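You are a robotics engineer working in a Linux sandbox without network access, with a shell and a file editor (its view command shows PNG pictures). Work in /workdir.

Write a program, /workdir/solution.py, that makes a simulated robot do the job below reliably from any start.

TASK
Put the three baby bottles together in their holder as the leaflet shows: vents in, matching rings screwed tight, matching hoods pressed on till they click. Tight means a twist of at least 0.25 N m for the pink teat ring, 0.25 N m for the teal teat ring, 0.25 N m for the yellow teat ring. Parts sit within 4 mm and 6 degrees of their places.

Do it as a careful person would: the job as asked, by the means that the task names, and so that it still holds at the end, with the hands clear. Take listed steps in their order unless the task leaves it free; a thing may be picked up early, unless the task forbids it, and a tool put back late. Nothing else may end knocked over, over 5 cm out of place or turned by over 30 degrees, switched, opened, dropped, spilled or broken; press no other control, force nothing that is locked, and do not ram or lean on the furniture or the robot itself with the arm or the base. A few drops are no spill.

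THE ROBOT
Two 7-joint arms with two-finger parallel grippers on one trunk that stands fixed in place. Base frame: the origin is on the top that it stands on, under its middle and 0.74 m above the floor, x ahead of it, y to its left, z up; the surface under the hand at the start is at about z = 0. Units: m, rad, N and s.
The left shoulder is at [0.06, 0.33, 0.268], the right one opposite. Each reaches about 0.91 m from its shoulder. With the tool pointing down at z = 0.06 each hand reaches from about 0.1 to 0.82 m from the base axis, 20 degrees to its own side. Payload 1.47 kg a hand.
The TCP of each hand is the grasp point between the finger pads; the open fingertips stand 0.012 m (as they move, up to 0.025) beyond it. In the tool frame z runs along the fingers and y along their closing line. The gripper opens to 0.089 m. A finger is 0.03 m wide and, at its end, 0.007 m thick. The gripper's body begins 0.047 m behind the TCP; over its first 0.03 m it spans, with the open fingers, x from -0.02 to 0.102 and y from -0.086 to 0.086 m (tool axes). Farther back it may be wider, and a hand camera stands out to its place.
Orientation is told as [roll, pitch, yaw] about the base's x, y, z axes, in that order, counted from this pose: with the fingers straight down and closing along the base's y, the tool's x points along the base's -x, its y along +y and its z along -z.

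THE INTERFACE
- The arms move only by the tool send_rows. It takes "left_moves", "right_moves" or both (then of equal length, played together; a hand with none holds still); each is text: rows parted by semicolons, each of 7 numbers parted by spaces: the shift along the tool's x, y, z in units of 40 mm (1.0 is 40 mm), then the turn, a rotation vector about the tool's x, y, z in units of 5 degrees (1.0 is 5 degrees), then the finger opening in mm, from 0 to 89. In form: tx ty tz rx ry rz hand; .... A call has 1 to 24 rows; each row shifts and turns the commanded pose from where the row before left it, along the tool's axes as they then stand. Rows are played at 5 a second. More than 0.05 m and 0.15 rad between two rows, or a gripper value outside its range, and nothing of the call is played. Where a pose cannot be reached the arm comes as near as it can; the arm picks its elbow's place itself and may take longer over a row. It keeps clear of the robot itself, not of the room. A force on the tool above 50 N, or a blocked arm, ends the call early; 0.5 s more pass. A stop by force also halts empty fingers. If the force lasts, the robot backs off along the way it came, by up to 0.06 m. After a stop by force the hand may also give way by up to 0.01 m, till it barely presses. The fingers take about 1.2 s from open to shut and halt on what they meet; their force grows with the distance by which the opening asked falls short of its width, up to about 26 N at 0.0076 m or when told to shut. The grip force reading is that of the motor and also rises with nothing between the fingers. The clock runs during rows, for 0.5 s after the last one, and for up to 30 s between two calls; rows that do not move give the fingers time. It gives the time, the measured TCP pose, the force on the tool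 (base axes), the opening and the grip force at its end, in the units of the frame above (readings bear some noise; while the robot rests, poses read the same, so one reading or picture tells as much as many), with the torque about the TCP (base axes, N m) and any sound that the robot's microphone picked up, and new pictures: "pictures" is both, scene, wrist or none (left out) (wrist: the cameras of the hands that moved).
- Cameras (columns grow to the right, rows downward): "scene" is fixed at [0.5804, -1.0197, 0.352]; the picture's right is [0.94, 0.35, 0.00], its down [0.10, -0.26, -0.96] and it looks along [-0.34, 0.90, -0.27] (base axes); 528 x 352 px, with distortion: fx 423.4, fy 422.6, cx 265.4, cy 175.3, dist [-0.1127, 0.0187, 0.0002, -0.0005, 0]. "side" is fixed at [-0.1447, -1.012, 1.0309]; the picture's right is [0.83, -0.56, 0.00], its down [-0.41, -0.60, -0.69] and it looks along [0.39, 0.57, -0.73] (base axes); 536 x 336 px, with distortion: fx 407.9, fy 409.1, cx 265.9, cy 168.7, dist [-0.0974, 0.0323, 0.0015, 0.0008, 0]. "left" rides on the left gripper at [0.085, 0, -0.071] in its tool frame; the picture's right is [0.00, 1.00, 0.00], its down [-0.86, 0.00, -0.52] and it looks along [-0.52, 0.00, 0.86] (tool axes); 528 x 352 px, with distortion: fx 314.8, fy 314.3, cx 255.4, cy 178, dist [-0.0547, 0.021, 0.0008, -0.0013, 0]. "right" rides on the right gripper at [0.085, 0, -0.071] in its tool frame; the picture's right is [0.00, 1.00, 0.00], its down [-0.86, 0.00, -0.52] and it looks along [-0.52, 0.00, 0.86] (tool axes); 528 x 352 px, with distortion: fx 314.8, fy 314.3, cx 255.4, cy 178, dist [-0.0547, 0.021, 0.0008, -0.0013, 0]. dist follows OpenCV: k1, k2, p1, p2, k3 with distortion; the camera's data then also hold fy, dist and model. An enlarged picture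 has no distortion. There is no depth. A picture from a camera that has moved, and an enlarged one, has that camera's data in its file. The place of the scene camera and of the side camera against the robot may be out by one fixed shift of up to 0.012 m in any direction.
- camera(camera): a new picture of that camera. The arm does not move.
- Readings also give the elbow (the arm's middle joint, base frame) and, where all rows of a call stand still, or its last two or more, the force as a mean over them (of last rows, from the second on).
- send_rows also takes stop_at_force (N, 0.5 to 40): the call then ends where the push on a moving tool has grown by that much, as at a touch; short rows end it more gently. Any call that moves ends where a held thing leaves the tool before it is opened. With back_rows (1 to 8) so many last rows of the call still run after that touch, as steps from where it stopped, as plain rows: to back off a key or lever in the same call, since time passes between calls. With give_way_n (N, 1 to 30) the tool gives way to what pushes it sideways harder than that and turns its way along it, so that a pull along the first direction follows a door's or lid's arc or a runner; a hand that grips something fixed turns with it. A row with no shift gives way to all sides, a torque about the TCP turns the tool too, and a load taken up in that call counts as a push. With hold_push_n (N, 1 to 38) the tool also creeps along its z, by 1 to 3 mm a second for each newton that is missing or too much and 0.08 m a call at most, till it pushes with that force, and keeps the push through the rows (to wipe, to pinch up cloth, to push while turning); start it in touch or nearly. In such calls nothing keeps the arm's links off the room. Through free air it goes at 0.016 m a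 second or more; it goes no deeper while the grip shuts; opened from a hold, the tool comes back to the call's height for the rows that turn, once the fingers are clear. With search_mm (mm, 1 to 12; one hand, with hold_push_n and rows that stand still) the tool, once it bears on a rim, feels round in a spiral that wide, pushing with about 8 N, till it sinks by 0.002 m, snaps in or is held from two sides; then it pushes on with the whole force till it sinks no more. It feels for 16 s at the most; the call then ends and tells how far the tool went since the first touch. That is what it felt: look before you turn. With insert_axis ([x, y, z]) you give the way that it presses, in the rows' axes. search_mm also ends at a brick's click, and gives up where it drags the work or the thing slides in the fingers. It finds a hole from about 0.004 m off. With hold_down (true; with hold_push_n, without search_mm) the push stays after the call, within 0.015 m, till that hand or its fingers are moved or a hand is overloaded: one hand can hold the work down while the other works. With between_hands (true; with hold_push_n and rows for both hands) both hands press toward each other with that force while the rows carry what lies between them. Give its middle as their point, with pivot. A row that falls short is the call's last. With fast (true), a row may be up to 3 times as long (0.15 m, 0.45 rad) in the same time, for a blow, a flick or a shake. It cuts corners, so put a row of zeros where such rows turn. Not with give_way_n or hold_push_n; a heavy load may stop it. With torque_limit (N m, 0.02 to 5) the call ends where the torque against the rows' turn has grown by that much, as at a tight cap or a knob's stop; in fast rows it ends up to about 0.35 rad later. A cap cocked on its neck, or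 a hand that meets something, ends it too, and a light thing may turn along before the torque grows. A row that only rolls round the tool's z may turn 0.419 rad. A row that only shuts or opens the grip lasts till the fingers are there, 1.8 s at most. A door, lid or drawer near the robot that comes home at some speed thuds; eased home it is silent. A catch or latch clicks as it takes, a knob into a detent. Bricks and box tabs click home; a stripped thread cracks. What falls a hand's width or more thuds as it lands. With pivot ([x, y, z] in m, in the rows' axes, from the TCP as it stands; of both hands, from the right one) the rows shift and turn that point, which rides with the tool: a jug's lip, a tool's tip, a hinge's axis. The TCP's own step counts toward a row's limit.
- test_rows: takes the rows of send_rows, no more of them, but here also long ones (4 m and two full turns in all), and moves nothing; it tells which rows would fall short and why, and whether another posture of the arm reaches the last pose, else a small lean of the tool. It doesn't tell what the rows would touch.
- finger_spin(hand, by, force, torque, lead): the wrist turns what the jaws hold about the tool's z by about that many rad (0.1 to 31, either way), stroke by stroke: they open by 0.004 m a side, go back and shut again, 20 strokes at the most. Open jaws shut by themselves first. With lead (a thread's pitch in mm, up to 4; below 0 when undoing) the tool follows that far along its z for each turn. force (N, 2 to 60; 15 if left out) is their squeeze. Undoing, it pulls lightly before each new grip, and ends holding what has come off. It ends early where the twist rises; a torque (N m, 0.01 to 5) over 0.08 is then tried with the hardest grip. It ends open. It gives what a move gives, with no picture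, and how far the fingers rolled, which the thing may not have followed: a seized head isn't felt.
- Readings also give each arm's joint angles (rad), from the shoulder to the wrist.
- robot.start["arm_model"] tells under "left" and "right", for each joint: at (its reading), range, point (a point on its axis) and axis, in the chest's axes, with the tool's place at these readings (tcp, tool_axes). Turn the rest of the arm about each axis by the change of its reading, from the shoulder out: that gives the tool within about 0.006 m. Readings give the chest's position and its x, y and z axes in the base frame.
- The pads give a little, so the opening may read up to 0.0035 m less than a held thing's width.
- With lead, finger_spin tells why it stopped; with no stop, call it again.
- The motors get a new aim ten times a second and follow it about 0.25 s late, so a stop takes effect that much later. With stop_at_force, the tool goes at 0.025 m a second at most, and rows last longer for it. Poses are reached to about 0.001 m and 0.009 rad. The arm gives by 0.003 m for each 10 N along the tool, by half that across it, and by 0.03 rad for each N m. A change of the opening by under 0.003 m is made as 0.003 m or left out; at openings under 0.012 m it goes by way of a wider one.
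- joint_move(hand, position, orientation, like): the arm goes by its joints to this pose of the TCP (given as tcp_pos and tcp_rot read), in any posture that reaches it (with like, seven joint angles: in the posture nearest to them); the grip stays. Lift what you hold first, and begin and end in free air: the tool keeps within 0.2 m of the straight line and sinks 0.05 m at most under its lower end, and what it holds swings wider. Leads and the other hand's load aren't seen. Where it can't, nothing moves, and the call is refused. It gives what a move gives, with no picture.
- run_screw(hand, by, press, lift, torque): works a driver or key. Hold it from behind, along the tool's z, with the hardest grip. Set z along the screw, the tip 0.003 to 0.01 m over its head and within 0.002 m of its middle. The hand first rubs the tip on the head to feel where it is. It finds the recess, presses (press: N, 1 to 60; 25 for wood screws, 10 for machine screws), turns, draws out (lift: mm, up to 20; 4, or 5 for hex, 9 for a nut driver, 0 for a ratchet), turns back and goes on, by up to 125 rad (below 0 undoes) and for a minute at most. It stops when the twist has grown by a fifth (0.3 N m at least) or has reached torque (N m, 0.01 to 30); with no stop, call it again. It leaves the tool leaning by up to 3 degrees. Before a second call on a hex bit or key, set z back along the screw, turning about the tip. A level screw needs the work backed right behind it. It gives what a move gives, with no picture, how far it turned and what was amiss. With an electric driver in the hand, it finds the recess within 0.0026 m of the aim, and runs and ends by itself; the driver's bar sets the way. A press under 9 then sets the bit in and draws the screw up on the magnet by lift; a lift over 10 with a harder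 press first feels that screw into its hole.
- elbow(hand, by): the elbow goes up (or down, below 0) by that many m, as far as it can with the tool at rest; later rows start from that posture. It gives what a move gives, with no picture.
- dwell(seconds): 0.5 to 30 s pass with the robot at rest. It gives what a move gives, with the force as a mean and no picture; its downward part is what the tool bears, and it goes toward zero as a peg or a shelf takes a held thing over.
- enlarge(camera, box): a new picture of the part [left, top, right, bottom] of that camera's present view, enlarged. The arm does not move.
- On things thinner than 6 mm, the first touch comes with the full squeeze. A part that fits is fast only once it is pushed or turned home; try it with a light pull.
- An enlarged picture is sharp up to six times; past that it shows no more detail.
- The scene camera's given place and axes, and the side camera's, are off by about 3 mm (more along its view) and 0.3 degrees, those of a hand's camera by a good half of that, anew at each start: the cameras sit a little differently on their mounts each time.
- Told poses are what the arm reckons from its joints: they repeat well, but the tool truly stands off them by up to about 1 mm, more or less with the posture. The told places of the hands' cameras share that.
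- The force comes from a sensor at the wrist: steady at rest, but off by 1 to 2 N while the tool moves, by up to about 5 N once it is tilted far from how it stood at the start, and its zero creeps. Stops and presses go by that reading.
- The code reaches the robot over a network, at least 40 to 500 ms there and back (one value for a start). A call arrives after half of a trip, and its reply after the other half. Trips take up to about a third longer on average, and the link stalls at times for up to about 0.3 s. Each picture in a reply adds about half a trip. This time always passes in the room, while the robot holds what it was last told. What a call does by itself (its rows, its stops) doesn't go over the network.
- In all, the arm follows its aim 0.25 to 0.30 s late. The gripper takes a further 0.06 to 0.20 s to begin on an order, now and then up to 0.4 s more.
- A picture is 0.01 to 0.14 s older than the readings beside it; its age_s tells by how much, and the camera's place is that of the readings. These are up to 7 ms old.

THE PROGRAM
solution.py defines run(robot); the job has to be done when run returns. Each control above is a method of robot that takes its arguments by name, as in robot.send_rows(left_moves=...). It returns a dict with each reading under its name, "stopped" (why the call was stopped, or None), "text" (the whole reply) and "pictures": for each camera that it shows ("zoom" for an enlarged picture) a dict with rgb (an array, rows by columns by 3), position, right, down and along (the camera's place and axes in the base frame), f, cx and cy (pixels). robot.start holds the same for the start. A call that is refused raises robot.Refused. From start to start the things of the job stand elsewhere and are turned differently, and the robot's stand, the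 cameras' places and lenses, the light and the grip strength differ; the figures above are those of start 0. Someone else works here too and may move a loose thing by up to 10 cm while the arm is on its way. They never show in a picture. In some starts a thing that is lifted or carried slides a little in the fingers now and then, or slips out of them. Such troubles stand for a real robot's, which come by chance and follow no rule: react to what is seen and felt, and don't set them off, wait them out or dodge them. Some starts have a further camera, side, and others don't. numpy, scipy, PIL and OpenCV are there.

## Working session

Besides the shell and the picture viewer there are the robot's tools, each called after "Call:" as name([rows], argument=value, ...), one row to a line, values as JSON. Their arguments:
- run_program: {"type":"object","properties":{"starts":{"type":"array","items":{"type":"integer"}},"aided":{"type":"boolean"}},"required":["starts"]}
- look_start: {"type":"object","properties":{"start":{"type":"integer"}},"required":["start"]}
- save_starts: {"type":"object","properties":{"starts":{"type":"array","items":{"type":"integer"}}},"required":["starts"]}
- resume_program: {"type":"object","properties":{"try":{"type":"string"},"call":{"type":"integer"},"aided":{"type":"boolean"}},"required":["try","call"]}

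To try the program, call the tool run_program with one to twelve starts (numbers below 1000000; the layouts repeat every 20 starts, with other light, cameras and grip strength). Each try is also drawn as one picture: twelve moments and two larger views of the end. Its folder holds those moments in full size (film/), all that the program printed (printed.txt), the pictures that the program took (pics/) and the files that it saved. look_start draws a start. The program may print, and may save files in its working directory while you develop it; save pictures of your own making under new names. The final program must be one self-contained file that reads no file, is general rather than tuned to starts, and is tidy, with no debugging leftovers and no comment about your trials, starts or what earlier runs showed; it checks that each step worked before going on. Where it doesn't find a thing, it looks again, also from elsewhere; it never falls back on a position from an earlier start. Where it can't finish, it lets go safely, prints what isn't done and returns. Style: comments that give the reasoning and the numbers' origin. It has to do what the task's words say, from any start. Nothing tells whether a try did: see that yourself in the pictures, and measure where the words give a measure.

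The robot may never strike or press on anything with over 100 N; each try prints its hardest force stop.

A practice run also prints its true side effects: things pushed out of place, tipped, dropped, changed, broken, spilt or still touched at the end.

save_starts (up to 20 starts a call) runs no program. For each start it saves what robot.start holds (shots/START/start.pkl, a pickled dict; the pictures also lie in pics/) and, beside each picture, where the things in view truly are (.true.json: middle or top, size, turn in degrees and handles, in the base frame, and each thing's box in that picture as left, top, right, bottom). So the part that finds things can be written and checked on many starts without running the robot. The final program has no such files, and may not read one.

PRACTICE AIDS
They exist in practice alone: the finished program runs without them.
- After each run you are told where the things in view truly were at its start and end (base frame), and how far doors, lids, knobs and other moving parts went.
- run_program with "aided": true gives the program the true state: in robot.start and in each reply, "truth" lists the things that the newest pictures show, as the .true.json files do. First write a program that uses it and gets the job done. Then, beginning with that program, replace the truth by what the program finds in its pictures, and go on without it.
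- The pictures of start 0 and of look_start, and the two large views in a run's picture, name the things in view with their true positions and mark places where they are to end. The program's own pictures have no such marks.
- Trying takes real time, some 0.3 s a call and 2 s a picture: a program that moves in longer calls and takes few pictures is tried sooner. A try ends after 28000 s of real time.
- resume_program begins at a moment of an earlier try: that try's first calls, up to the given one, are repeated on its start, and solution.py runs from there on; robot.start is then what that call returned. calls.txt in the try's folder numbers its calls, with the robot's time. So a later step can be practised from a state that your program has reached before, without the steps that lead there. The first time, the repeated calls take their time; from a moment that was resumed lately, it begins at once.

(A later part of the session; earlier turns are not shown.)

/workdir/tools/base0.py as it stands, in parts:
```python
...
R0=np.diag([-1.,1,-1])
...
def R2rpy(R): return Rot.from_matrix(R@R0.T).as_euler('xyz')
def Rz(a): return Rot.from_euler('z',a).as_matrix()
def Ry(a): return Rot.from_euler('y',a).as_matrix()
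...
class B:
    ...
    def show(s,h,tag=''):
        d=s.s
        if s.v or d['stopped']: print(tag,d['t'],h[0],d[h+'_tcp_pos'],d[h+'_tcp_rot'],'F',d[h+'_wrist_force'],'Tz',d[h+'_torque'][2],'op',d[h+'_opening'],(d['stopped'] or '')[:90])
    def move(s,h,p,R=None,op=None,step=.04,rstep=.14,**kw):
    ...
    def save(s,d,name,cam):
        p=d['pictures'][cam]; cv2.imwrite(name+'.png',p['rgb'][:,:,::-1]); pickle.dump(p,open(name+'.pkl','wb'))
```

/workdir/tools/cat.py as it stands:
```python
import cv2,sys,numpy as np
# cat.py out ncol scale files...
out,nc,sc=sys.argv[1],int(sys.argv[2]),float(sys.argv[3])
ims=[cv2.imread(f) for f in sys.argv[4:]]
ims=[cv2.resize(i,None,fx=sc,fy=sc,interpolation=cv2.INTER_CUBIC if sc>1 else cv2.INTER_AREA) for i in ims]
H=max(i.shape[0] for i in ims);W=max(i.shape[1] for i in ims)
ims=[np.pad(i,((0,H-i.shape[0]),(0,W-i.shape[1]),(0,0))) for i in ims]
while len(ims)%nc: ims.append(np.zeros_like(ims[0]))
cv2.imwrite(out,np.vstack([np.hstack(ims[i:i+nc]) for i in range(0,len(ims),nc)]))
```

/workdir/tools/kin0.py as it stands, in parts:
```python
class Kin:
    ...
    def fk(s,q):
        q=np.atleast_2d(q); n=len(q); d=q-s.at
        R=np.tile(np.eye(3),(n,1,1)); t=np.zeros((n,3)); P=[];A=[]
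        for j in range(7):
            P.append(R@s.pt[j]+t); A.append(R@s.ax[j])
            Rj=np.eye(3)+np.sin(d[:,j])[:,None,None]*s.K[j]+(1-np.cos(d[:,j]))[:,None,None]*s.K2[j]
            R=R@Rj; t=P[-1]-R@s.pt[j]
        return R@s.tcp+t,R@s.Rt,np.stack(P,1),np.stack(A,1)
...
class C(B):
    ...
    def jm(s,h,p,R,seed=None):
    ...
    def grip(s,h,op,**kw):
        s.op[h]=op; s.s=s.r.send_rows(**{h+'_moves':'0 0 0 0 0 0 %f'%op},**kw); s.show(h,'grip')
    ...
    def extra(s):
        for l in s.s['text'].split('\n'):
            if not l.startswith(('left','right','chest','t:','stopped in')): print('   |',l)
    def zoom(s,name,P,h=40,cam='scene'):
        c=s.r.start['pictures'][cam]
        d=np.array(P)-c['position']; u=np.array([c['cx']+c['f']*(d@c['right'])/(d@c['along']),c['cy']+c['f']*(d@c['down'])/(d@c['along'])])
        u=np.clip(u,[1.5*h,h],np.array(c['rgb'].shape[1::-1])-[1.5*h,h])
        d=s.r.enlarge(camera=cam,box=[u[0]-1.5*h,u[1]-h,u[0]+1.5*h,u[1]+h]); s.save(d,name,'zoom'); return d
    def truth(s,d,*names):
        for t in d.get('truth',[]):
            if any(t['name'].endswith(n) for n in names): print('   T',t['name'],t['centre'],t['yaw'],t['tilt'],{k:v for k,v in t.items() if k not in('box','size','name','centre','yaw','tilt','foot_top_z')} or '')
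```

Call:
run_program(starts=[0], aided=true)

```text
start 0: the program crashed; ended at 41 s after 29 calls; force stops 0; side effects: none; picture: runs/005_start0/film.png
truly, at the start (base frame, m): bottle holder middle [0.313, -0.167, 0.016], turned -88.0 degrees; pink bottle middle [0.358, 0.124, 0.059], turned 72.0 degrees; vent tube middle [0.555, 0.246, 0.013], turned -32.0 degrees; teal bottle middle [0.243, 0.066, 0.059], turned 41.0 degrees; vent tube middle [0.43, -0.093, 0.013], turned 143.0 degrees; yellow bottle middle [0.165, -0.072, 0.059], turned 65.0 degrees; vent tube middle [0.517, -0.163, 0.013], turned -169.0 degrees; pink teat ring middle [0.076, -0.432, 0.031], turned -81.0 degrees; pink bottle hood middle [0.411, -0.531, 0.026], turned 150.0 degrees; teal teat ring middle [0.446, -0.421, 0.031], turned 90.0 degrees; teal bottle hood middle [0.169, -0.407, 0.026], turned -88.0 degrees; yellow teat ring middle [0.133, -0.169, 0.031], turned -109.0 degrees; yellow bottle hood middle [0.25, -0.503, 0.026], turned 56.0 degrees; vent stand middle [0.457, 0.115, 0.052], turned -88.0 degrees; leaflet middle [0.666, -0.167, 0.133], turned -90.0 degrees
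truly, at the end (base frame, m): bottle holder middle [0.313, -0.167, 0.016], turned -87.0 degrees; pink bottle middle [0.358, 0.124, 0.059], turned 72.0 degrees; vent tube middle [0.555, 0.246, 0.013], turned -32.0 degrees; teal bottle middle [0.243, 0.066, 0.059], turned 41.0 degrees; vent tube middle [0.43, -0.093, 0.013], turned 143.0 degrees; yellow bottle middle [0.318, -0.253, 0.067], turned 66.0 degrees; vent tube middle [0.517, -0.163, 0.013], turned -169.0 degrees; pink teat ring middle [0.076, -0.432, 0.031], turned -81.0 degrees; pink bottle hood middle [0.411, -0.531, 0.026], turned 150.0 degrees; teal teat ring middle [0.446, -0.421, 0.031], turned 90.0 degrees; teal bottle hood middle [0.169, -0.407, 0.026], turned -88.0 degrees; yellow teat ring middle [0.133, -0.169, 0.031], turned -109.0 degrees; yellow bottle hood middle [0.25, -0.503, 0.026], turned 56.0 degrees; vent stand middle [0.457, 0.115, 0.052], turned -88.0 degrees
 
turn 19.4 r [0.3162, -0.2528, 0.1035] [0.0, 0.005, 1.257] F [-0.5, 0.3, 3.4] Tz 0.03 op 0.056 
   T bottle holder [0.313, -0.167, 0.016] -88.0 0 
   T yellow bottle [0.316, -0.253, 0.067] 45.0 0 
turn 21.6 r [0.3163, -0.2528, 0.1034] [0.0, 0.002, 1.604] F [0.3, -0.9, 3.5] Tz 0.0 op 0.056 
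   T bottle holder [0.313, -0.167, 0.016] -88.0 0 
   T yellow bottle [0.316, -0.253, 0.067] 65.0 0 
still 23.9 r [0.3173, -0.2527, 0.1031] [0.0, 0.002, 1.606] F [-3.8, -1.5, 15.0] Tz 0.01 op 0.056 
turn 26.1 r [0.3177, -0.2522, 0.1031] [-0.002, -0.002, 1.262] F [-2.2, -0.5, 13.6] Tz 0.09 op 0.056 
   T bottle holder [0.313, -0.167, 0.016] -88.0 0 
   T yellow bottle [0.318, -0.253, 0.067] 46.0 0 
turn 28.4 r [0.3175, -0.2528, 0.1028] [-0.005, 0.0, 1.602] F [-1.6, -2.8, 13.6] Tz -0.1 op 0.0557 
   T bottle holder [0.313, -0.167, 0.016] -88.0 0 
   T yellow bottle [0.318, -0.253, 0.067] 65.0 0 
still 30.7 r [0.3177, -0.252, 0.0856] [-0.003, -0.002, 1.609] F [-6.3, -1.4, 21.2] Tz 0.1 op 0.0557 
turn 32.8 r [0.3182, -0.2518, 0.0795] [-0.004, 0.0, 1.269] F [-6.9, -1.9, 26.9] Tz 0.25 op 0.056 
   T bottle holder [0.313, -0.167, 0.016] -88.0 0 
   T yellow bottle [0.318, -0.253, 0.067] 48.0 0 
turn 35.1 r [0.3182, -0.2525, 0.0795] [-0.002, 0.0, 1.597] F [-10.7, -1.7, 31.1] Tz -0.28 op 0.056 
   T bottle holder [0.313, -0.167, 0.016] -87.0 0 
   T yellow bottle [0.318, -0.253, 0.067] 66.0 0 
grip 37.5 r [0.318, -0.2525, 0.0798] [-0.004, -0.002, 1.599] F [-0.2, -0.2, 0.0] Tz 0.0 op 0.089 
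   T bottle holder [0.313, -0.167, 0.016] -87.0 0 
   T yellow bottle [0.318, -0.253, 0.067] 66.0 0 
Traceback (most recent call last):
  File "solution.py", line 128, in run
    b.jm('left',[.133,-.169,.18],Rl)
    ~~~~^^^^^^^^^^^^^^^^^^^^^^^^^^^^
  File "solution.py", line 86, in jm
    s.s=s.r.joint_move(hand=h,position=[float(v) for v in p],orientation=[float(v) for v in R2rpy(R)],like=[float(v) for v in q[0]])
        ~~~~~~~~~~~~~~^^^^^^^^^^^^^^^^^^^^^^^^^^^^^^^^^^^^^^^^^^^^^^^^^^^^^^^^^^^^^^^^^^^^^^^^^^^^^^^^^^^^^^^^^^^^^^^^^^^^^^^^^^^^^^
Refused: it found no way there; nothing moved
```

```bash
cd /workdir; cd runs/005_start0; head -n 42 printed.txt | cut -c1-200; python3 ../../tools/cat.py ../../out/b.png 3 1 a?.png
```

```text
move 14.9 r [0.3159, -0.2529, 0.1036] [-0.002, 0.005, 1.604] F [-0.4, -0.3, 0.7] Tz 0.01 op 0.056 stopped in row 2 (right hand): the force on the tool changed by as much as was asked; the 
   T bottle holder [0.313, -0.167, 0.016] -88.0 0 
   T yellow bottle [0.316, -0.254, 0.067] 65.0 0 
still 17.2 r [0.3163, -0.2528, 0.1036] [-0.002, 0.003, 1.604] F [-0.3, -0.8, 2.6] Tz 0.01 op 0.056 
turn 19.4 r [0.3162, -0.2528, 0.1035] [0.0, 0.005, 1.257] F [-0.5, 0.3, 3.4] Tz 0.03 op 0.056 
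   T bottle holder [0.313, -0.167, 0.016] -88.0 0 
   T yellow bottle [0.316, -0.253, 0.067] 45.0 0 
turn 21.6 r [0.3163, -0.2528, 0.1034] [0.0, 0.002, 1.604] F [0.3, -0.9, 3.5] Tz 0.0 op 0.056 
   T bottle holder [0.313, -0.167, 0.016] -88.0 0 
   T yellow bottle [0.316, -0.253, 0.067] 65.0 0 
still 23.9 r [0.3173, -0.2527, 0.1031] [0.0, 0.002, 1.606] F [-3.8, -1.5, 15.0] Tz 0.01 op 0.056 
turn 26.1 r [0.3177, -0.2522, 0.1031] [-0.002, -0.002, 1.262] F [-2.2, -0.5, 13.6] Tz 0.09 op 0.056 
   T bottle holder [0.313, -0.167, 0.016] -88.0 0 
   T yellow bottle [0.318, -0.253, 0.067] 46.0 0 
turn 28.4 r [0.3175, -0.2528, 0.1028] [-0.005, 0.0, 1.602] F [-1.6, -2.8, 13.6] Tz -0.1 op 0.0557 
   T bottle holder [0.313, -0.167, 0.016] -88.0 0 
   T yellow bottle [0.318, -0.253, 0.067] 65.0 0 
still 30.7 r [0.3177, -0.252, 0.0856] [-0.003, -0.002, 1.609] F [-6.3, -1.4, 21.2] Tz 0.1 op 0.0557 
turn 32.8 r [0.3182, -0.2518, 0.0795] [-0.004, 0.0, 1.269] F [-6.9, -1.9, 26.9] Tz 0.25 op 0.056 
   T bottle holder [0.313, -0.167, 0.016] -88.0 0 
   T yellow bottle [0.318, -0.253, 0.067] 48.0 0 
turn 35.1 r [0.3182, -0.2525, 0.0795] [-0.002, 0.0, 1.597] F [-10.7, -1.7, 31.1] Tz -0.28 op 0.056 
   T bottle holder [0.313, -0.167, 0.016] -87.0 0 
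   T yellow bottle [0.318, -0.253, 0.067] 66.0 0 
grip 37.5 r [0.318, -0.2525, 0.0798] [-0.004, -0.002, 1.599] F [-0.2, -0.2, 0.0] Tz 0.0 op 0.089 
   T bottle holder [0.313, -0.167, 0.016] -87.0 0 
   T yellow bottle [0.318, -0.253, 0.067] 66.0 0 
Traceback (most recent call last):
  File "solution.py", line 128, in run
    b.jm('left',[.133,-.169,.18],Rl)
    ~~~~^^^^^^^^^^^^^^^^^^^^^^^^^^^^
  File "solution.py", line 86, in jm
    s.s=s.r.joint_move(hand=h,position=[float(v) for v in p],orientation=[float(v) for v in R2rpy(R)],like=[float(v) for v in q[0]])
        ~~~~~~~~~~~~~~^^^^^^^^^^^^^^^^^^^^^^^^^^^^^^^^^^^^^^^^^^^^^^^^^^^^^^^^^^^^^^^^^^^^^^^^^^^^^^^^^^^^^^^^^^^^^^^^^^^^^^^^^^^^^^
Traceback (most recent call last):
  File "/workdir/runs/005_start0/../../tools/cat.py", line 5, in <module>
    ims=[cv2.resize(i,None,fx=sc,fy=sc,interpolation=cv2.INTER_CUBIC if sc>1 else cv2.INTER_AREA) for i in ims]
         ~~~~~~~~~~^^^^^^^^^^^^^^^^^^^^^^^^^^^^^^^^^^^^^^^^^^^^^^^^^^^^^^^^^^^^^^^^^^^^^^^^^^^^^^
cv2.error: OpenCV(4.12.0) /io/opencv/modules/imgproc/src/resize.cpp:4208: error: (-215:Assertion failed) !ssize.empty() in function 'resize'
```

View /workdir/out/b.png

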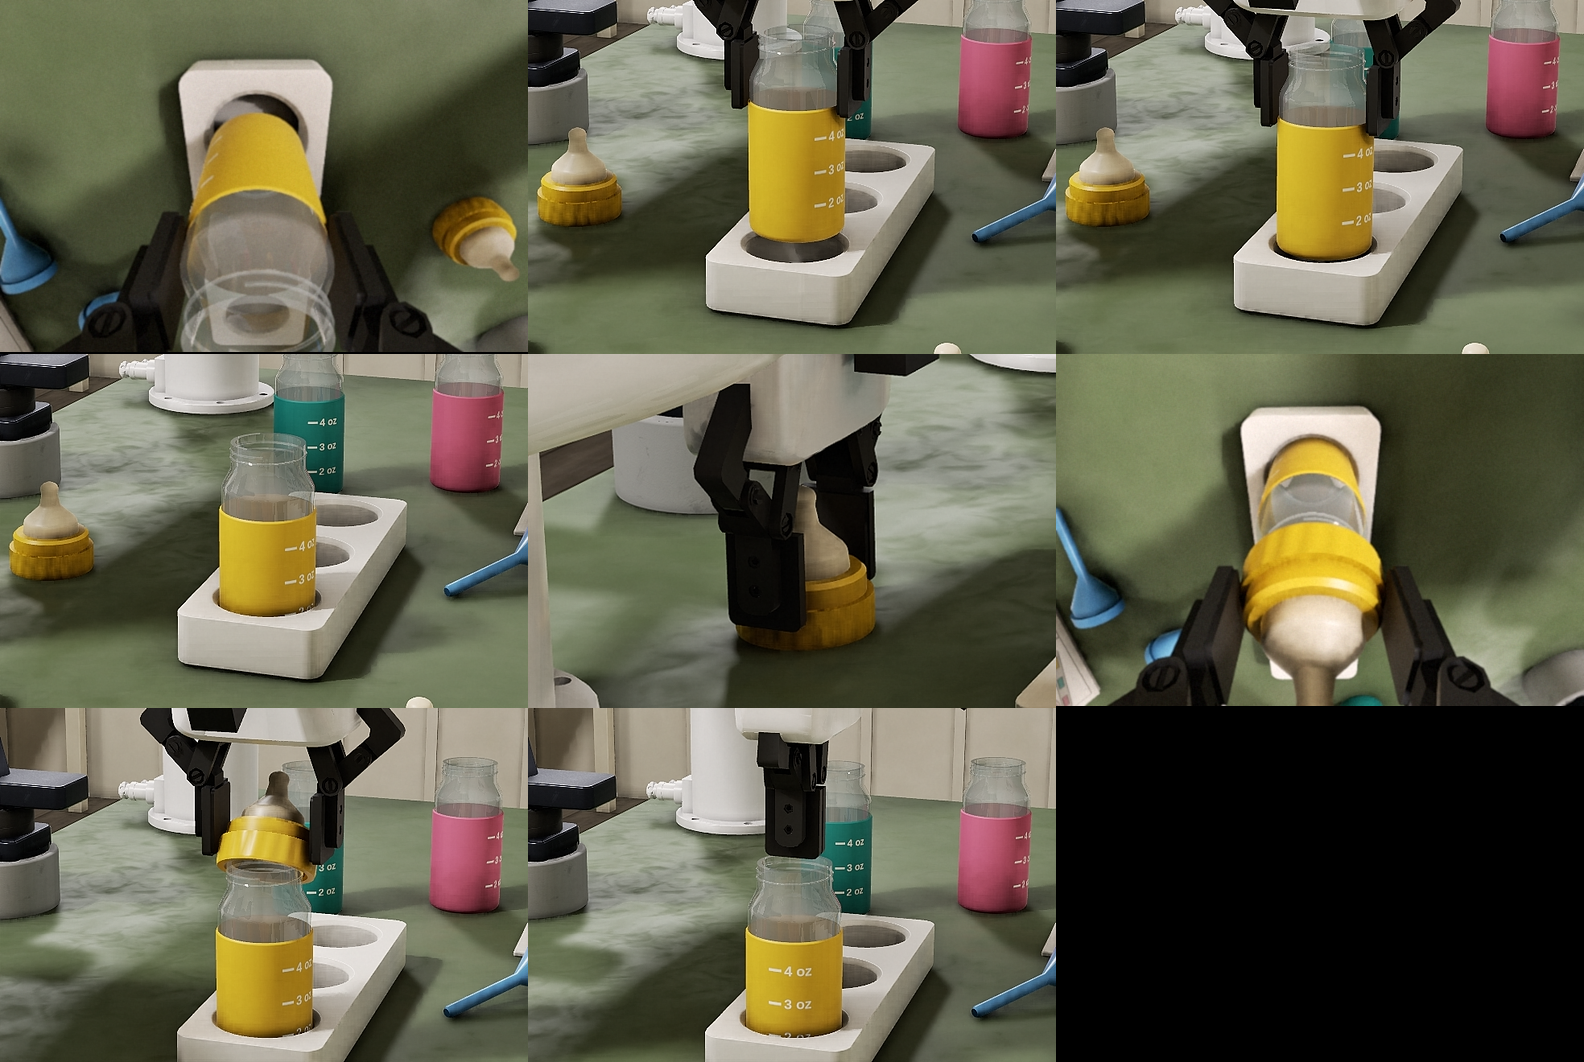

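```bash
cd /workdir
cat > tools/exp.sh <<'E'
#!/bin/bash
cat tools/base0.py tools/kin0.py - > solution.py
E
chmod +x tools/exp.sh; tools/exp.sh <<'E'
def run(robot):
    b=C(robot)
    def shot(n,h):
        d=robot.enlarge(camera=h,box=[0,0,528,352]); p=d['pictures']['zoom']; p['q']={x:b.q(x) for x in('left','right')}; b.save(d,n,'zoom')
    def goq(h,q):
        p,R,_,_=b.k[h].fk(np.array(q,float)); b.s=robot.joint_move(hand=h,position=p[0].tolist(),orientation=R2rpy(R[0]).tolist(),like=q); print(b.q(h))
    b.jm('left',[.35,.3,.42],Rz(-1.57)@Ry(-.9)@R0)
    goq('right',[0,-.3,0,1.3,0,1.6,0]); shot('a0','left')
    goq('right',[0,-.3,0,1.3,0,.3,0]); shot('a1','left')
    goq('right',[1.3,-.6,0,1.0,0,1.6,0]) if 0 else None
    goq('right',[-1.57,-.3,0,1.3,0,1.6,0]); shot('a2','left')
    b.jm('right',[.35,-.3,.42],Rz(1.57)@Ry(-.9)@R0)
    goq('left',[0,-.3,0,1.3,0,1.6,0]); shot('a3','right')
    goq('left',[0,-.3,0,1.3,1.57,1.6,0]); shot('a4','right')
    goq('left',[-1.57,-.3,0,1.3,0,1.6,0]); shot('a5','right')
    b.jm('right',[.3,-.05,.25],Rz(3.0)@Ry(-.6)@R0); shot('a6','right')
    b.jm('right',[.1,-.2,.3],Rz(1.9)@Ry(-.3)@R0); shot('a7','right')
E
python3 - <<'E'
exec(open('/workdir/tools/base0.py').read()); exec(open('/workdir/tools/kin0.py').read())
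m=pickle.load(open('/workdir/shots/0/start.pkl','rb'))['arm_model']
k=Kin(m['right'],np.array([0,0,.268]))
for q in ([0]*7,[0,-.3,0,1.3,0,1.6,0],[0,-.3,0,2.3,0,1.1,0]):
    p,R,P,A=k.fk(np.array(q,float)); print(p.round(4),R[0].round(3).tolist(),P[0].round(4).tolist(),A[0].round(3).tolist())
k=Kin(m['left'],np.array([0,0,.268]))
for q in ([0]*7,):
    p,R,P,A=k.fk(np.array(q,float)); print(p.round(4),R[0].round(3).tolist(),P[0].round(4).tolist(),A[0].round(3).tolist())
E
```

```text
[[-0.041  -0.3301  1.1504]] [[-1.0, -0.0, -0.0], [0.0, -1.0, -0.0], [-0.0, -0.0, 1.0]] [[0.06, -0.33, 0.268], [0.06, -0.33, 0.268], [0.06, -0.33, 0.561], [0.1126, -0.33, 0.5611], [0.0351, -0.33, 0.9035], [0.0351, -0.33, 0.9035], [-0.041, -0.33, 1.0006]] [[0.0, 0.0, 1.0], [0.0, 1.0, 0.0], [0.0, -0.0, 1.0], [0.0, 1.0, 0.0], [-0.0, -0.0, 1.0], [0.0, 1.0, -0.0], [-0.0, -0.0, 1.0]]
[[ 0.4623 -0.3301  0.6414]] [[0.857, -0.0, 0.516], [-0.0, -1.0, -0.0], [0.516, 0.0, -0.857]] [[0.06, -0.33, 0.268], [0.06, -0.33, 0.268], [-0.0266, -0.33, 0.5479], [0.0236, -0.33, 0.5635], [0.2699, -0.3301, 0.8138], [0.2699, -0.3301, 0.8138], [0.3851, -0.3301, 0.7698]] [[0.0, 0.0, 1.0], [0.0, 1.0, 0.0], [-0.295, 0.0, 0.955], [0.0, 1.0, 0.0], [0.841, -0.0, 0.54], [0.0, 1.0, -0.0], [0.516, -0.0, -0.857]]
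[[ 0.4535 -0.3301  0.248 ]] [[0.999, -0.0, 0.042], [-0.0, -1.0, -0.0], [0.042, 0.0, -0.999]] [[0.06, -0.33, 0.268], [0.06, -0.33, 0.268], [-0.0266, -0.33, 0.5479], [0.0236, -0.33, 0.5635], [0.3673, -0.3301, 0.4914], [0.3673, -0.3301, 0.4914], [0.4473, -0.3301, 0.3976]] [[0.0, 0.0, 1.0], [0.0, 1.0, 0.0], [-0.295, 0.0, 0.955], [0.0, 1.0, 0.0], [0.909, -0.0, -0.416], [0.0, 1.0, 0.0], [0.042, -0.0, -0.999]]
[[-0.0411  0.33    1.1503]] [[-1.0, 0.0, -0.0], [-0.0, -1.0, 0.0], [-0.0, 0.0, 1.0]] [[0.06, 0.33, 0.268], [0.06, 0.33, 0.268], [0.06, 0.33, 0.561], [0.1125, 0.33, 0.561], [0.035, 0.33, 0.9034], [0.035, 0.33, 0.9034], [-0.0411, 0.33, 1.0005]] [[0.0, 0.0, -1.0], [-0.0, 1.0, 0.0], [0.0, 0.0, -1.0], [-0.0, 1.0, -0.0], [0.0, -0.0, -1.0], [-0.0, 1.0, -0.0], [0.0, -0.0, -1.0]]
```

```bash
cd /workdir; tools/exp.sh <<'E'
def run(robot):
    b=C(robot)
    def shot(n,h):
        d=robot.enlarge(camera=h,box=[0,0,528,352]); p=d['pictures']['zoom']; p['q']={x:b.q(x) for x in('left','right')}; b.save(d,n,'zoom')
    def goq(h,q):
        p,R,_,_=b.k[h].fk(np.array(q,float))
        try: b.s=robot.joint_move(hand=h,position=p[0].tolist(),orientation=R2rpy(R[0]).tolist(),like=q); print(b.q(h))
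        except robot.Refused as e: print(h,q,e)
    def jm(*a):
        try: b.jm(*a)
        except robot.Refused as e: print(a[:2],e)
    jm('left',[.35,.25,.45],Rz(-1.57)@Ry(-.9)@R0)
    goq('right',[0,-.3,0,2.2,0,1.2,0]); shot('a0','left')
    goq('right',[-1.57,-.3,0,2.2,0,1.2,0]); shot('a1','left')
    goq('right',[0,-.3,0,2.2,1.57,1.2,0]); shot('a2','left')
    goq('left',[0,-.3,0,2.2,0,1.2,0])
    jm('right',[.35,-.25,.45],Rz(1.57)@Ry(-.9)@R0)
    shot('a3','right')
    goq('left',[0,-.3,0,2.2,1.57,1.2,0]); shot('a4','right')
    goq('left',[0,-.3,0,2.2,0,1.2,0])
    jm('right',[.3,-.05,.25],Rz(3.0)@Ry(-.6)@R0); shot('a6','right')
    jm('right',[.25,-.2,.3],Rz(2.4)@Ry(-.4)@R0); shot('a7','right')
E
```

```text
(no output)
```

Call:
run_program(starts=[0])

```text
start 0: the program ran to its end; ended at 30 s after 17 calls; force stops 0; side effects: none; picture: runs/006_start0/film.png
truly, at the start (base frame, m): bottle holder middle [0.313, -0.167, 0.016], turned -88.0 degrees; pink bottle middle [0.358, 0.124, 0.059], turned 72.0 degrees; vent tube middle [0.555, 0.246, 0.013], turned -32.0 degrees; teal bottle middle [0.243, 0.066, 0.059], turned 41.0 degrees; vent tube middle [0.43, -0.093, 0.013], turned 143.0 degrees; yellow bottle middle [0.165, -0.072, 0.059], turned 65.0 degrees; vent tube middle [0.517, -0.163, 0.013], turned -169.0 degrees; pink teat ring middle [0.076, -0.432, 0.031], turned -81.0 degrees; pink bottle hood middle [0.411, -0.531, 0.026], turned 150.0 degrees; teal teat ring middle [0.446, -0.421, 0.031], turned 90.0 degrees; teal bottle hood middle [0.169, -0.407, 0.026], turned -88.0 degrees; yellow teat ring middle [0.133, -0.169, 0.031], turned -109.0 degrees; yellow bottle hood middle [0.25, -0.503, 0.026],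 turned 56.0 degrees; vent stand middle [0.457, 0.115, 0.052], turned -88.0 degrees; leaflet middle [0.666, -0.167, 0.133], turned -90.0 degrees
truly, at the end (base frame, m): bottle holder middle [0.313, -0.167, 0.016], turned -88.0 degrees; pink bottle middle [0.358, 0.124, 0.059], turned 72.0 degrees; vent tube middle [0.555, 0.246, 0.013], turned -32.0 degrees; teal bottle middle [0.243, 0.066, 0.059], turned 41.0 degrees; vent tube middle [0.43, -0.093, 0.013], turned 143.0 degrees; yellow bottle middle [0.165, -0.072, 0.059], turned 65.0 degrees; vent tube middle [0.517, -0.163, 0.013], turned -169.0 degrees; pink teat ring middle [0.076, -0.432, 0.031], turned -81.0 degrees; pink bottle hood middle [0.411, -0.531, 0.026], turned 150.0 degrees; teal teat ring middle [0.446, -0.421, 0.031], turned 90.0 degrees; teal bottle hood middle [0.169, -0.407, 0.026], turned -88.0 degrees; yellow teat ring middle [0.133, -0.169, 0.031], turned -109.0 degrees; yellow bottle hood middle [0.25, -0.503, 0.026], turned 56.0 degrees; vent stand middle [0.457, 0.115, 0.052], turned -88.0 degrees
[-0.007 -0.298  0.005  2.197  0.003  1.204 -0.005]
[-1.52  -0.3   -0.044  2.201 -0.012  1.201  0.012]
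[ 1.200e-02 -2.980e-01 -9.000e-03  2.196e+00  1.564e+00  1.196e+00
  2.000e-03]
[-0.023 -0.297  0.021  2.197  0.005  1.201 -0.003]
[ 0.03  -0.298 -0.024  2.197  1.564  1.192  0.   ]
[-9.000e-03 -3.000e-01  5.000e-03  2.199e+00  2.000e-03  1.199e+00
  0.000e+00]
```

```bash
cd /workdir; mkdir -p src; cat > tools/ovl_arm.py <<'E'
exec(open('/workdir/tools/base0.py').read()); exec(open('/workdir/tools/kin0.py').read())
import sys
m=pickle.load(open('/workdir/shots/0/start.pkl','rb'))['arm_model']
K={h:Kin(m[h],np.array([0,0,.268])) for h in m}
def frames(k,q):
    d=q-k.at; R=np.eye(3);t=np.zeros(3); out=[(R,t)]
    for j in range(7):
        P=R@k.pt[j]+t; R=R@Rot.from_rotvec(k.ax[j]*d[j]).as_matrix(); t=P-R@k.pt[j]; out.append((R,t))
    return out
# link, x,y,z (zero posture, from the arm's foot), r
S=[(0,0,0,z,.05) for z in(.03,.08,.13,.18)]+[(1,0,0,.225,.05),(1,0,0,.268,.052),(1,0,.04,.268,.052),
(2,0,.085,.268,.052),(2,0,.085,.32,.046),(2,0,.06,.37,.05),(2,0,.02,.41,.05),(2,0,0,.46,.048),
(3,.02,0,.51,.05),(3,.0525,0,.561,.05),(3,.0525,-.03,.561,.05),
(4,.0525,-.085,.561,.046),(4,.025,-.08,.6,.042),(4,-.005,-.05,.64,.045),(4,-.025,-.01,.68,.045),(4,-.025,0,.73,.042),
(5,-.025,0,.78,.042),(5,-.025,-.035,.82,.042),(5,-.025,-.055,.86,.04),(5,-.025,-.055,.9035,.042),
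(6,-.025,0,.9035,.042),(6,-.06,0,.9035,.042),(6,-.101,0,.9035,.044),(6,-.101,0,.945,.042),(7,-.101,0,.985,.042)]
if len(sys.argv)>2: exec(open(sys.argv[2]).read())
def draw(p,im,hs,qs,sc):
    for h in hs:
        k=K[h]; F0=frames(k,np.zeros(7)); F=frames(k,np.array(qs[h]))
        for l,x,y,z,r in S:
            w=np.array([x+.06,y+k.pt[0][1],z]); w=F[l][0]@F0[l][0].T@(w-F0[l][1])+F[l][1]
            d=w-p['position']; zz=d@p['along']
            if zz>.1: cv2.circle(im,(int(sc*(p['cx']+p['f']*(d@p['right'])/zz)),int(sc*(p['cy']+p['f']*(d@p['down'])/zz))),int(sc*p['f']*r/zz),[(0,0,0),(0,0,255),(0,200,0),(255,0,0),(0,150,255),(255,0,255),(200,200,0),(0,0,0)][l],1)
ims=[]
import glob
for f in sorted(glob.glob(sys.argv[1]+'/a?.pkl')):
    p=pickle.load(open(f,'rb')); im=cv2.resize(p['rgb'][:352,:,::-1],None,fx=1.2,fy=1.2)
    n=int(f[-5]); draw(p,im,['right'] if n<3 else ['left'],p['q'],1.2); ims.append(im[::-1,::-1]); 
while len(ims)%3: ims.append(np.zeros_like(ims[0]))
cv2.imwrite('out/b.png',np.vstack([np.hstack(ims[i:i+3]) for i in range(0,len(ims),3)]))
E
python3 tools/ovl_arm.py runs/006_start0
```

```text
(no output)
```

View /workdir/out/b.png

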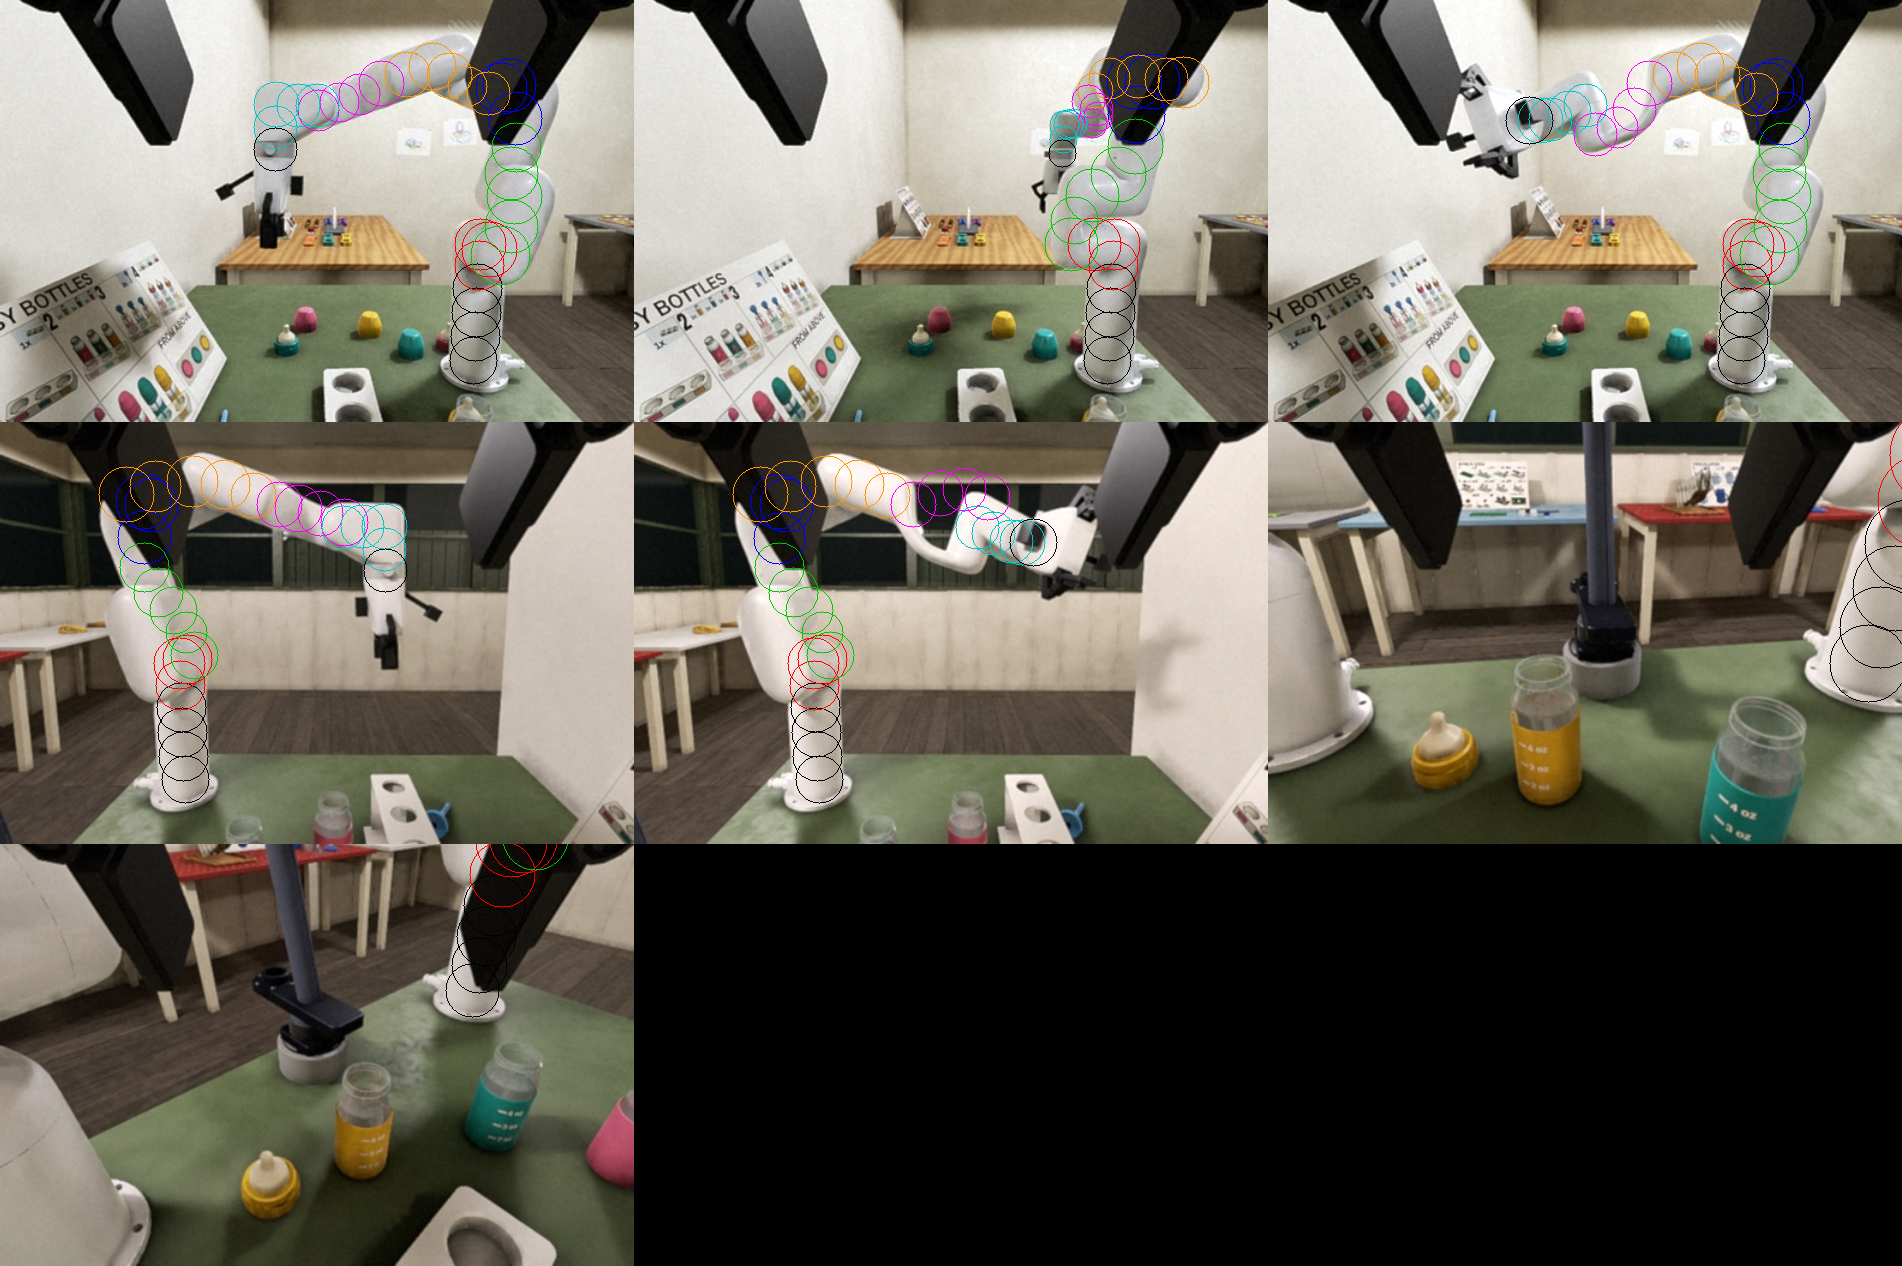

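```bash
cd /workdir
python3 - <<'E'
import pickle,numpy as np
def ray(f,u,v,ox,oy):
    p=pickle.load(open(f,'rb')); x=528-(u-ox)/1.2; y=352-(v-oy)/1.2
    d=p['along']+p['right']*(x-p['cx'])/p['f']+p['down']*(y-p['cy'])/p['f']; return p['position'],d/np.linalg.norm(d)
def tri(a,b):
    r=[ray('/workdir/runs/006_start0/a6.pkl',*a,1267,422),ray('/workdir/runs/006_start0/a7.pkl',*b,0,844)]
    A=sum(np.eye(3)-np.outer(d,d) for o,d in r); B=sum((np.eye(3)-np.outer(d,d))@o for o,d in r); return np.linalg.solve(A,B).round(3)
print('base',tri((1602,680),(313,1062)),'clampfront',tri((1609,615),(348,1018)),'polebase',tri((1601,600),(310,995)))
for (u,v) in((280,844),(295,925),(310,995),(258,975)):
    o,d=ray('/workdir/runs/006_start0/a7.pkl',u,v,0,844); print((o-d*o[1]/d[1]).round(3))
E
grep -n "" runs/005_start0/calls.txt | tail -4
tools/exp.sh <<'E'
MODEL=None
def run(robot):
    b=C(robot)
    H=np.array([.313,-.167]); a=np.radians(-88); u=np.array([np.cos(a),np.sin(a)])
    W=H+u*.086
    b.jm('left',[.35,.3,.3],Rz(-.5)@R0)
    R=Rz(np.radians(92))@R0
    b.jm('right',[.165,-.072,.22],R)
    b.move('right',[.165,-.072,.095],R)
    b.grip('right',0)
    b.move('right',[.165,-.072,.22],R)
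    b.jm('right',[*W,.22],R)
    b.move('right',[*W,.135],R)
    b.move('right',[*W,.09],R,stop_at_force=4)
    b.grip('right',70)
    b.move('right',[*W,.25],R)
    # vent
    t=np.radians(11); a=np.array([-.045*np.cos(t),np.cos(t),np.sin(t)]); y=np.cross([0,0,1],a); y/=np.linalg.norm(y); d=np.cross(y,a); d*=-np.sign(d[2])
    phi=np.radians(50); z=-np.cos(phi)*a+np.sin(phi)*d; x=-np.sin(phi)*a-np.cos(phi)*d; Rg=np.array([x,np.cross(z,x),z]).T
    F=np.array([.517,-.163,.013])+a*.0475
    P=F-z*.012
    b.jm('right',P+[0,0,.15],Rg); b.move('right',P,Rg); b.v=1
    b.grip('right',0); b.save(robot.camera(camera='right'),'a0','right')
    b.move('right',P+[0,0,.2],Rg,pictures='wrist'); b.save(b.s,'a1','right')
    a=np.array([0,0,1.]); d=np.array([0,-1.,0])
    z=-np.cos(phi)*a+np.sin(phi)*d; x=-np.sin(phi)*a-np.cos(phi)*d; Ri=np.array([x,np.cross(z,x),z]).T
    P=np.array([*W,.126])-z*.012
    b.jm('right',P+[0,0,.13],Ri)
    b.truth(b.zoom('a2',[*W,.19],50),'yellow bottle','tube')
    b.move('right',P+[0,0,.035],Ri)
    b.move('right',P,Ri,stop_at_force=3)
    b.truth(b.zoom('a3',[*W,.12],30),'yellow bottle','tube')
    b.grip('right',60); b.extra()
    b.move('right',P+[0,0,.13],Ri)
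    b.truth(b.zoom('a4',[*W,.11],22),'yellow bottle','tube'); b.v=0
    b.op['right']=75
    R=Rz(-2.)@R0
    b.jm('right',[.446,-.421,.2],R); b.move('right',[.446,-.421,.025],R); b.grip('right',0); b.move('right',[.446,-.421,.22],R)
    R=Rz(-1.)@R0
    b.jm('right',[*W,.22],R); b.move('right',[*W,.165],R); b.v=1
    b.move('right',[*W,.12],R,stop_at_force=4); b.extra()
    b.truth(b.zoom('a5',[*W,.12],30),'yellow bottle','teal teat ring')
    print(b.q('right'))
    for i in range(9):
        b.s=robot.send_rows(right_moves=';'.join(['0 0 0 0 0 %f 0'%(1.5)]*4),hold_push_n=12); b.show('right','turn'); b.extra()
        b.truth(robot.camera(camera='scene'),'yellow bottle','teal teat ring')
        if abs(b.q('right')[6])>2.5: break
    print(b.q('right'))
    b.truth(b.zoom('a7',[*W,.12],30),'yellow bottle','teal teat ring')
E
```

```text
base [-0.006  0.003 -0.004] clampfront [ 0.072 -0.005  0.117] polebase [-0.004  0.     0.11 ]
[-0.048  0.     0.281]
[-0.028  0.     0.197]
[-0.004  0.     0.112]
[-0.128  0.     0.099]
25:25 37.5 s send_rows
26:26 39.2 s send_rows
27:27 39.2 s camera
28:28 41.3 s joint_move
```

Call:
run_program(starts=[0], aided=true)

```text
start 0: the program ran to its end; ended at 65 s after 50 calls; force stops 0; side effects: colic teal ring is still touched; picture: runs/007_start0/film.png
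truly, at the start (base frame, m): bottle holder middle [0.313, -0.167, 0.016], turned -88.0 degrees; pink bottle middle [0.358, 0.124, 0.059], turned 72.0 degrees; vent tube middle [0.555, 0.246, 0.013], turned -32.0 degrees; teal bottle middle [0.243, 0.066, 0.059], turned 41.0 degrees; vent tube middle [0.43, -0.093, 0.013], turned 143.0 degrees; yellow bottle middle [0.165, -0.072, 0.059], turned 65.0 degrees; vent tube middle [0.517, -0.163, 0.013], turned -169.0 degrees; pink teat ring middle [0.076, -0.432, 0.031], turned -81.0 degrees; pink bottle hood middle [0.411, -0.531, 0.026], turned 150.0 degrees; teal teat ring middle [0.446, -0.421, 0.031], turned 90.0 degrees; teal bottle hood middle [0.169, -0.407, 0.026], turned -88.0 degrees; yellow teat ring middle [0.133, -0.169, 0.031], turned -109.0 degrees; yellow bottle hood middle [0.25, -0.503, 0.026], turned 56.0 degrees; vent stand middle [0.457, 0.115, 0.052], turned -88.0 degrees; leaflet middle [0.666, -0.167, 0.133], turned -90.0 degrees
truly, at the end (base frame, m): bottle holder middle [0.313, -0.167, 0.016], turned -88.0 degrees; pink bottle middle [0.358, 0.124, 0.059], turned 72.0 degrees; vent tube middle [0.555, 0.246, 0.013], turned -32.0 degrees; teal bottle middle [0.243, 0.066, 0.059], turned 41.0 degrees; vent tube middle [0.43, -0.093, 0.013], turned 143.0 degrees; yellow bottle middle [0.317, -0.252, 0.067], turned 45.0 degrees; vent tube middle [0.318, -0.252, 0.083], turned 103.0 degrees; pink teat ring middle [0.076, -0.432, 0.031], turned -81.0 degrees; pink bottle hood middle [0.411, -0.531, 0.026], turned 150.0 degrees; teal teat ring middle [0.318, -0.253, 0.143], turned -116.0 degrees; teal bottle hood middle [0.169, -0.407, 0.026], turned -88.0 degrees; yellow teat ring middle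 [0.133, -0.169, 0.031], turned -109.0 degrees; yellow bottle hood middle [0.25, -0.503, 0.026], turned 56.0 degrees; vent stand middle [0.457, 0.115, 0.052], turned -88.0 degrees; leaflet middle [0.666, -0.167, 0.133], turned -90.0 degrees
 
   T vent tube [0.555, 0.246, 0.013] -32.0 79 
   T vent tube [0.43, -0.093, 0.013] 143.0 79 
   T yellow bottle [0.316, -0.253, 0.067] 65.0 0 
   T vent tube [0.315, -0.253, 0.084] -4.0 0 
move 51.1 r [0.3159, -0.2532, 0.1386] [0.004, -0.005, -1.007] F [-0.4, -0.3, 0.7] Tz 0.0 op 0.0563 stopped in row 2 (right hand): the force on the tool changed by as much as was asked; the 
   T yellow bottle [0.316, -0.253, 0.067] 65.0 0 
   T teal teat ring [0.316, -0.253, 0.144] 154.0 0 
[ 0.314 -0.614 -0.019  2.857 -0.019  0.895 -1.826]
turn 52.6 r [0.3181, -0.2523, 0.1383] [0.005, -0.004, -1.524] F [-0.6, 0.3, 10.9] Tz 0.07 op 0.0563 
   T yellow bottle [0.317, -0.252, 0.067] 61.0 0 
   T teal teat ring [0.318, -0.252, 0.143] 124.0 0 
turn 54.0 r [0.318, -0.2526, 0.1383] [0.003, 0.0, -2.048] F [-1.7, -0.7, 11.9] Tz 0.07 op 0.0563 
   T yellow bottle [0.317, -0.252, 0.067] 60.0 0 
   T teal teat ring [0.318, -0.253, 0.143] 94.0 0 
turn 55.6 r [0.3181, -0.2524, 0.1382] [0.005, 0.005, -2.573] F [-0.8, -0.3, 11.8] Tz 0.1 op 0.0563 
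   T yellow bottle [0.317, -0.252, 0.067] 60.0 0 
   T teal teat ring [0.318, -0.252, 0.143] 64.0 0 
turn 57.1 r [0.3182, -0.2526, 0.1382] [0.0, 0.007, -3.094] F [-0.5, -0.5, 11.4] Tz 0.06 op 0.0563 
   T yellow bottle [0.317, -0.252, 0.067] 59.0 0 
   T teal teat ring [0.318, -0.253, 0.143] 34.0 0 
turn 58.6 r [0.3177, -0.2528, 0.1383] [-0.002, 0.01, 2.664] F [-0.6, 0.1, 10.3] Tz 0.04 op 0.0563 
   T yellow bottle [0.317, -0.252, 0.067] 58.0 0 
   T teal teat ring [0.318, -0.253, 0.143] 4.0 0 
turn 60.0 r [0.3178, -0.2528, 0.1383] [-0.003, 0.007, 2.143] F [-1.8, -0.1, 10.3] Tz 0.07 op 0.0563 
   T yellow bottle [0.317, -0.252, 0.067] 57.0 0 
   T teal teat ring [0.318, -0.253, 0.143] -25.0 1 
turn 61.5 r [0.3181, -0.2526, 0.1383] [-0.005, 0.003, 1.621] F [-0.9, -1.0, 10.8] Tz 0.03 op 0.0563 
   T yellow bottle [0.317, -0.252, 0.067] 56.0 0 
   T teal teat ring [0.318, -0.253, 0.143] -55.0 1 
turn 63.0 r [0.3173, -0.2531, 0.1383] [-0.004, 0.0, 1.091] F [-0.2, -2.4, 10.5] Tz 0.05 op 0.056 
   T yellow bottle [0.317, -0.253, 0.067] 50.0 0 
   T teal teat ring [0.317, -0.253, 0.143] -86.0 1 
turn 64.5 r [0.3177, -0.2526, 0.1381] [-0.002, 0.002, 0.571] F [-1.7, -1.4, 13.2] Tz 0.03 op 0.056 
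   T yellow bottle [0.317, -0.252, 0.067] 45.0 0 
   T teal teat ring [0.318, -0.253, 0.143] -116.0 0 
[-0.55  -0.86   0.85   2.803  0.689  1.105  2.306]
   T yellow bottle [0.317, -0.252, 0.067] 45.0 0 
   T teal teat ring [0.318, -0.253, 0.143] -116.0 0
```

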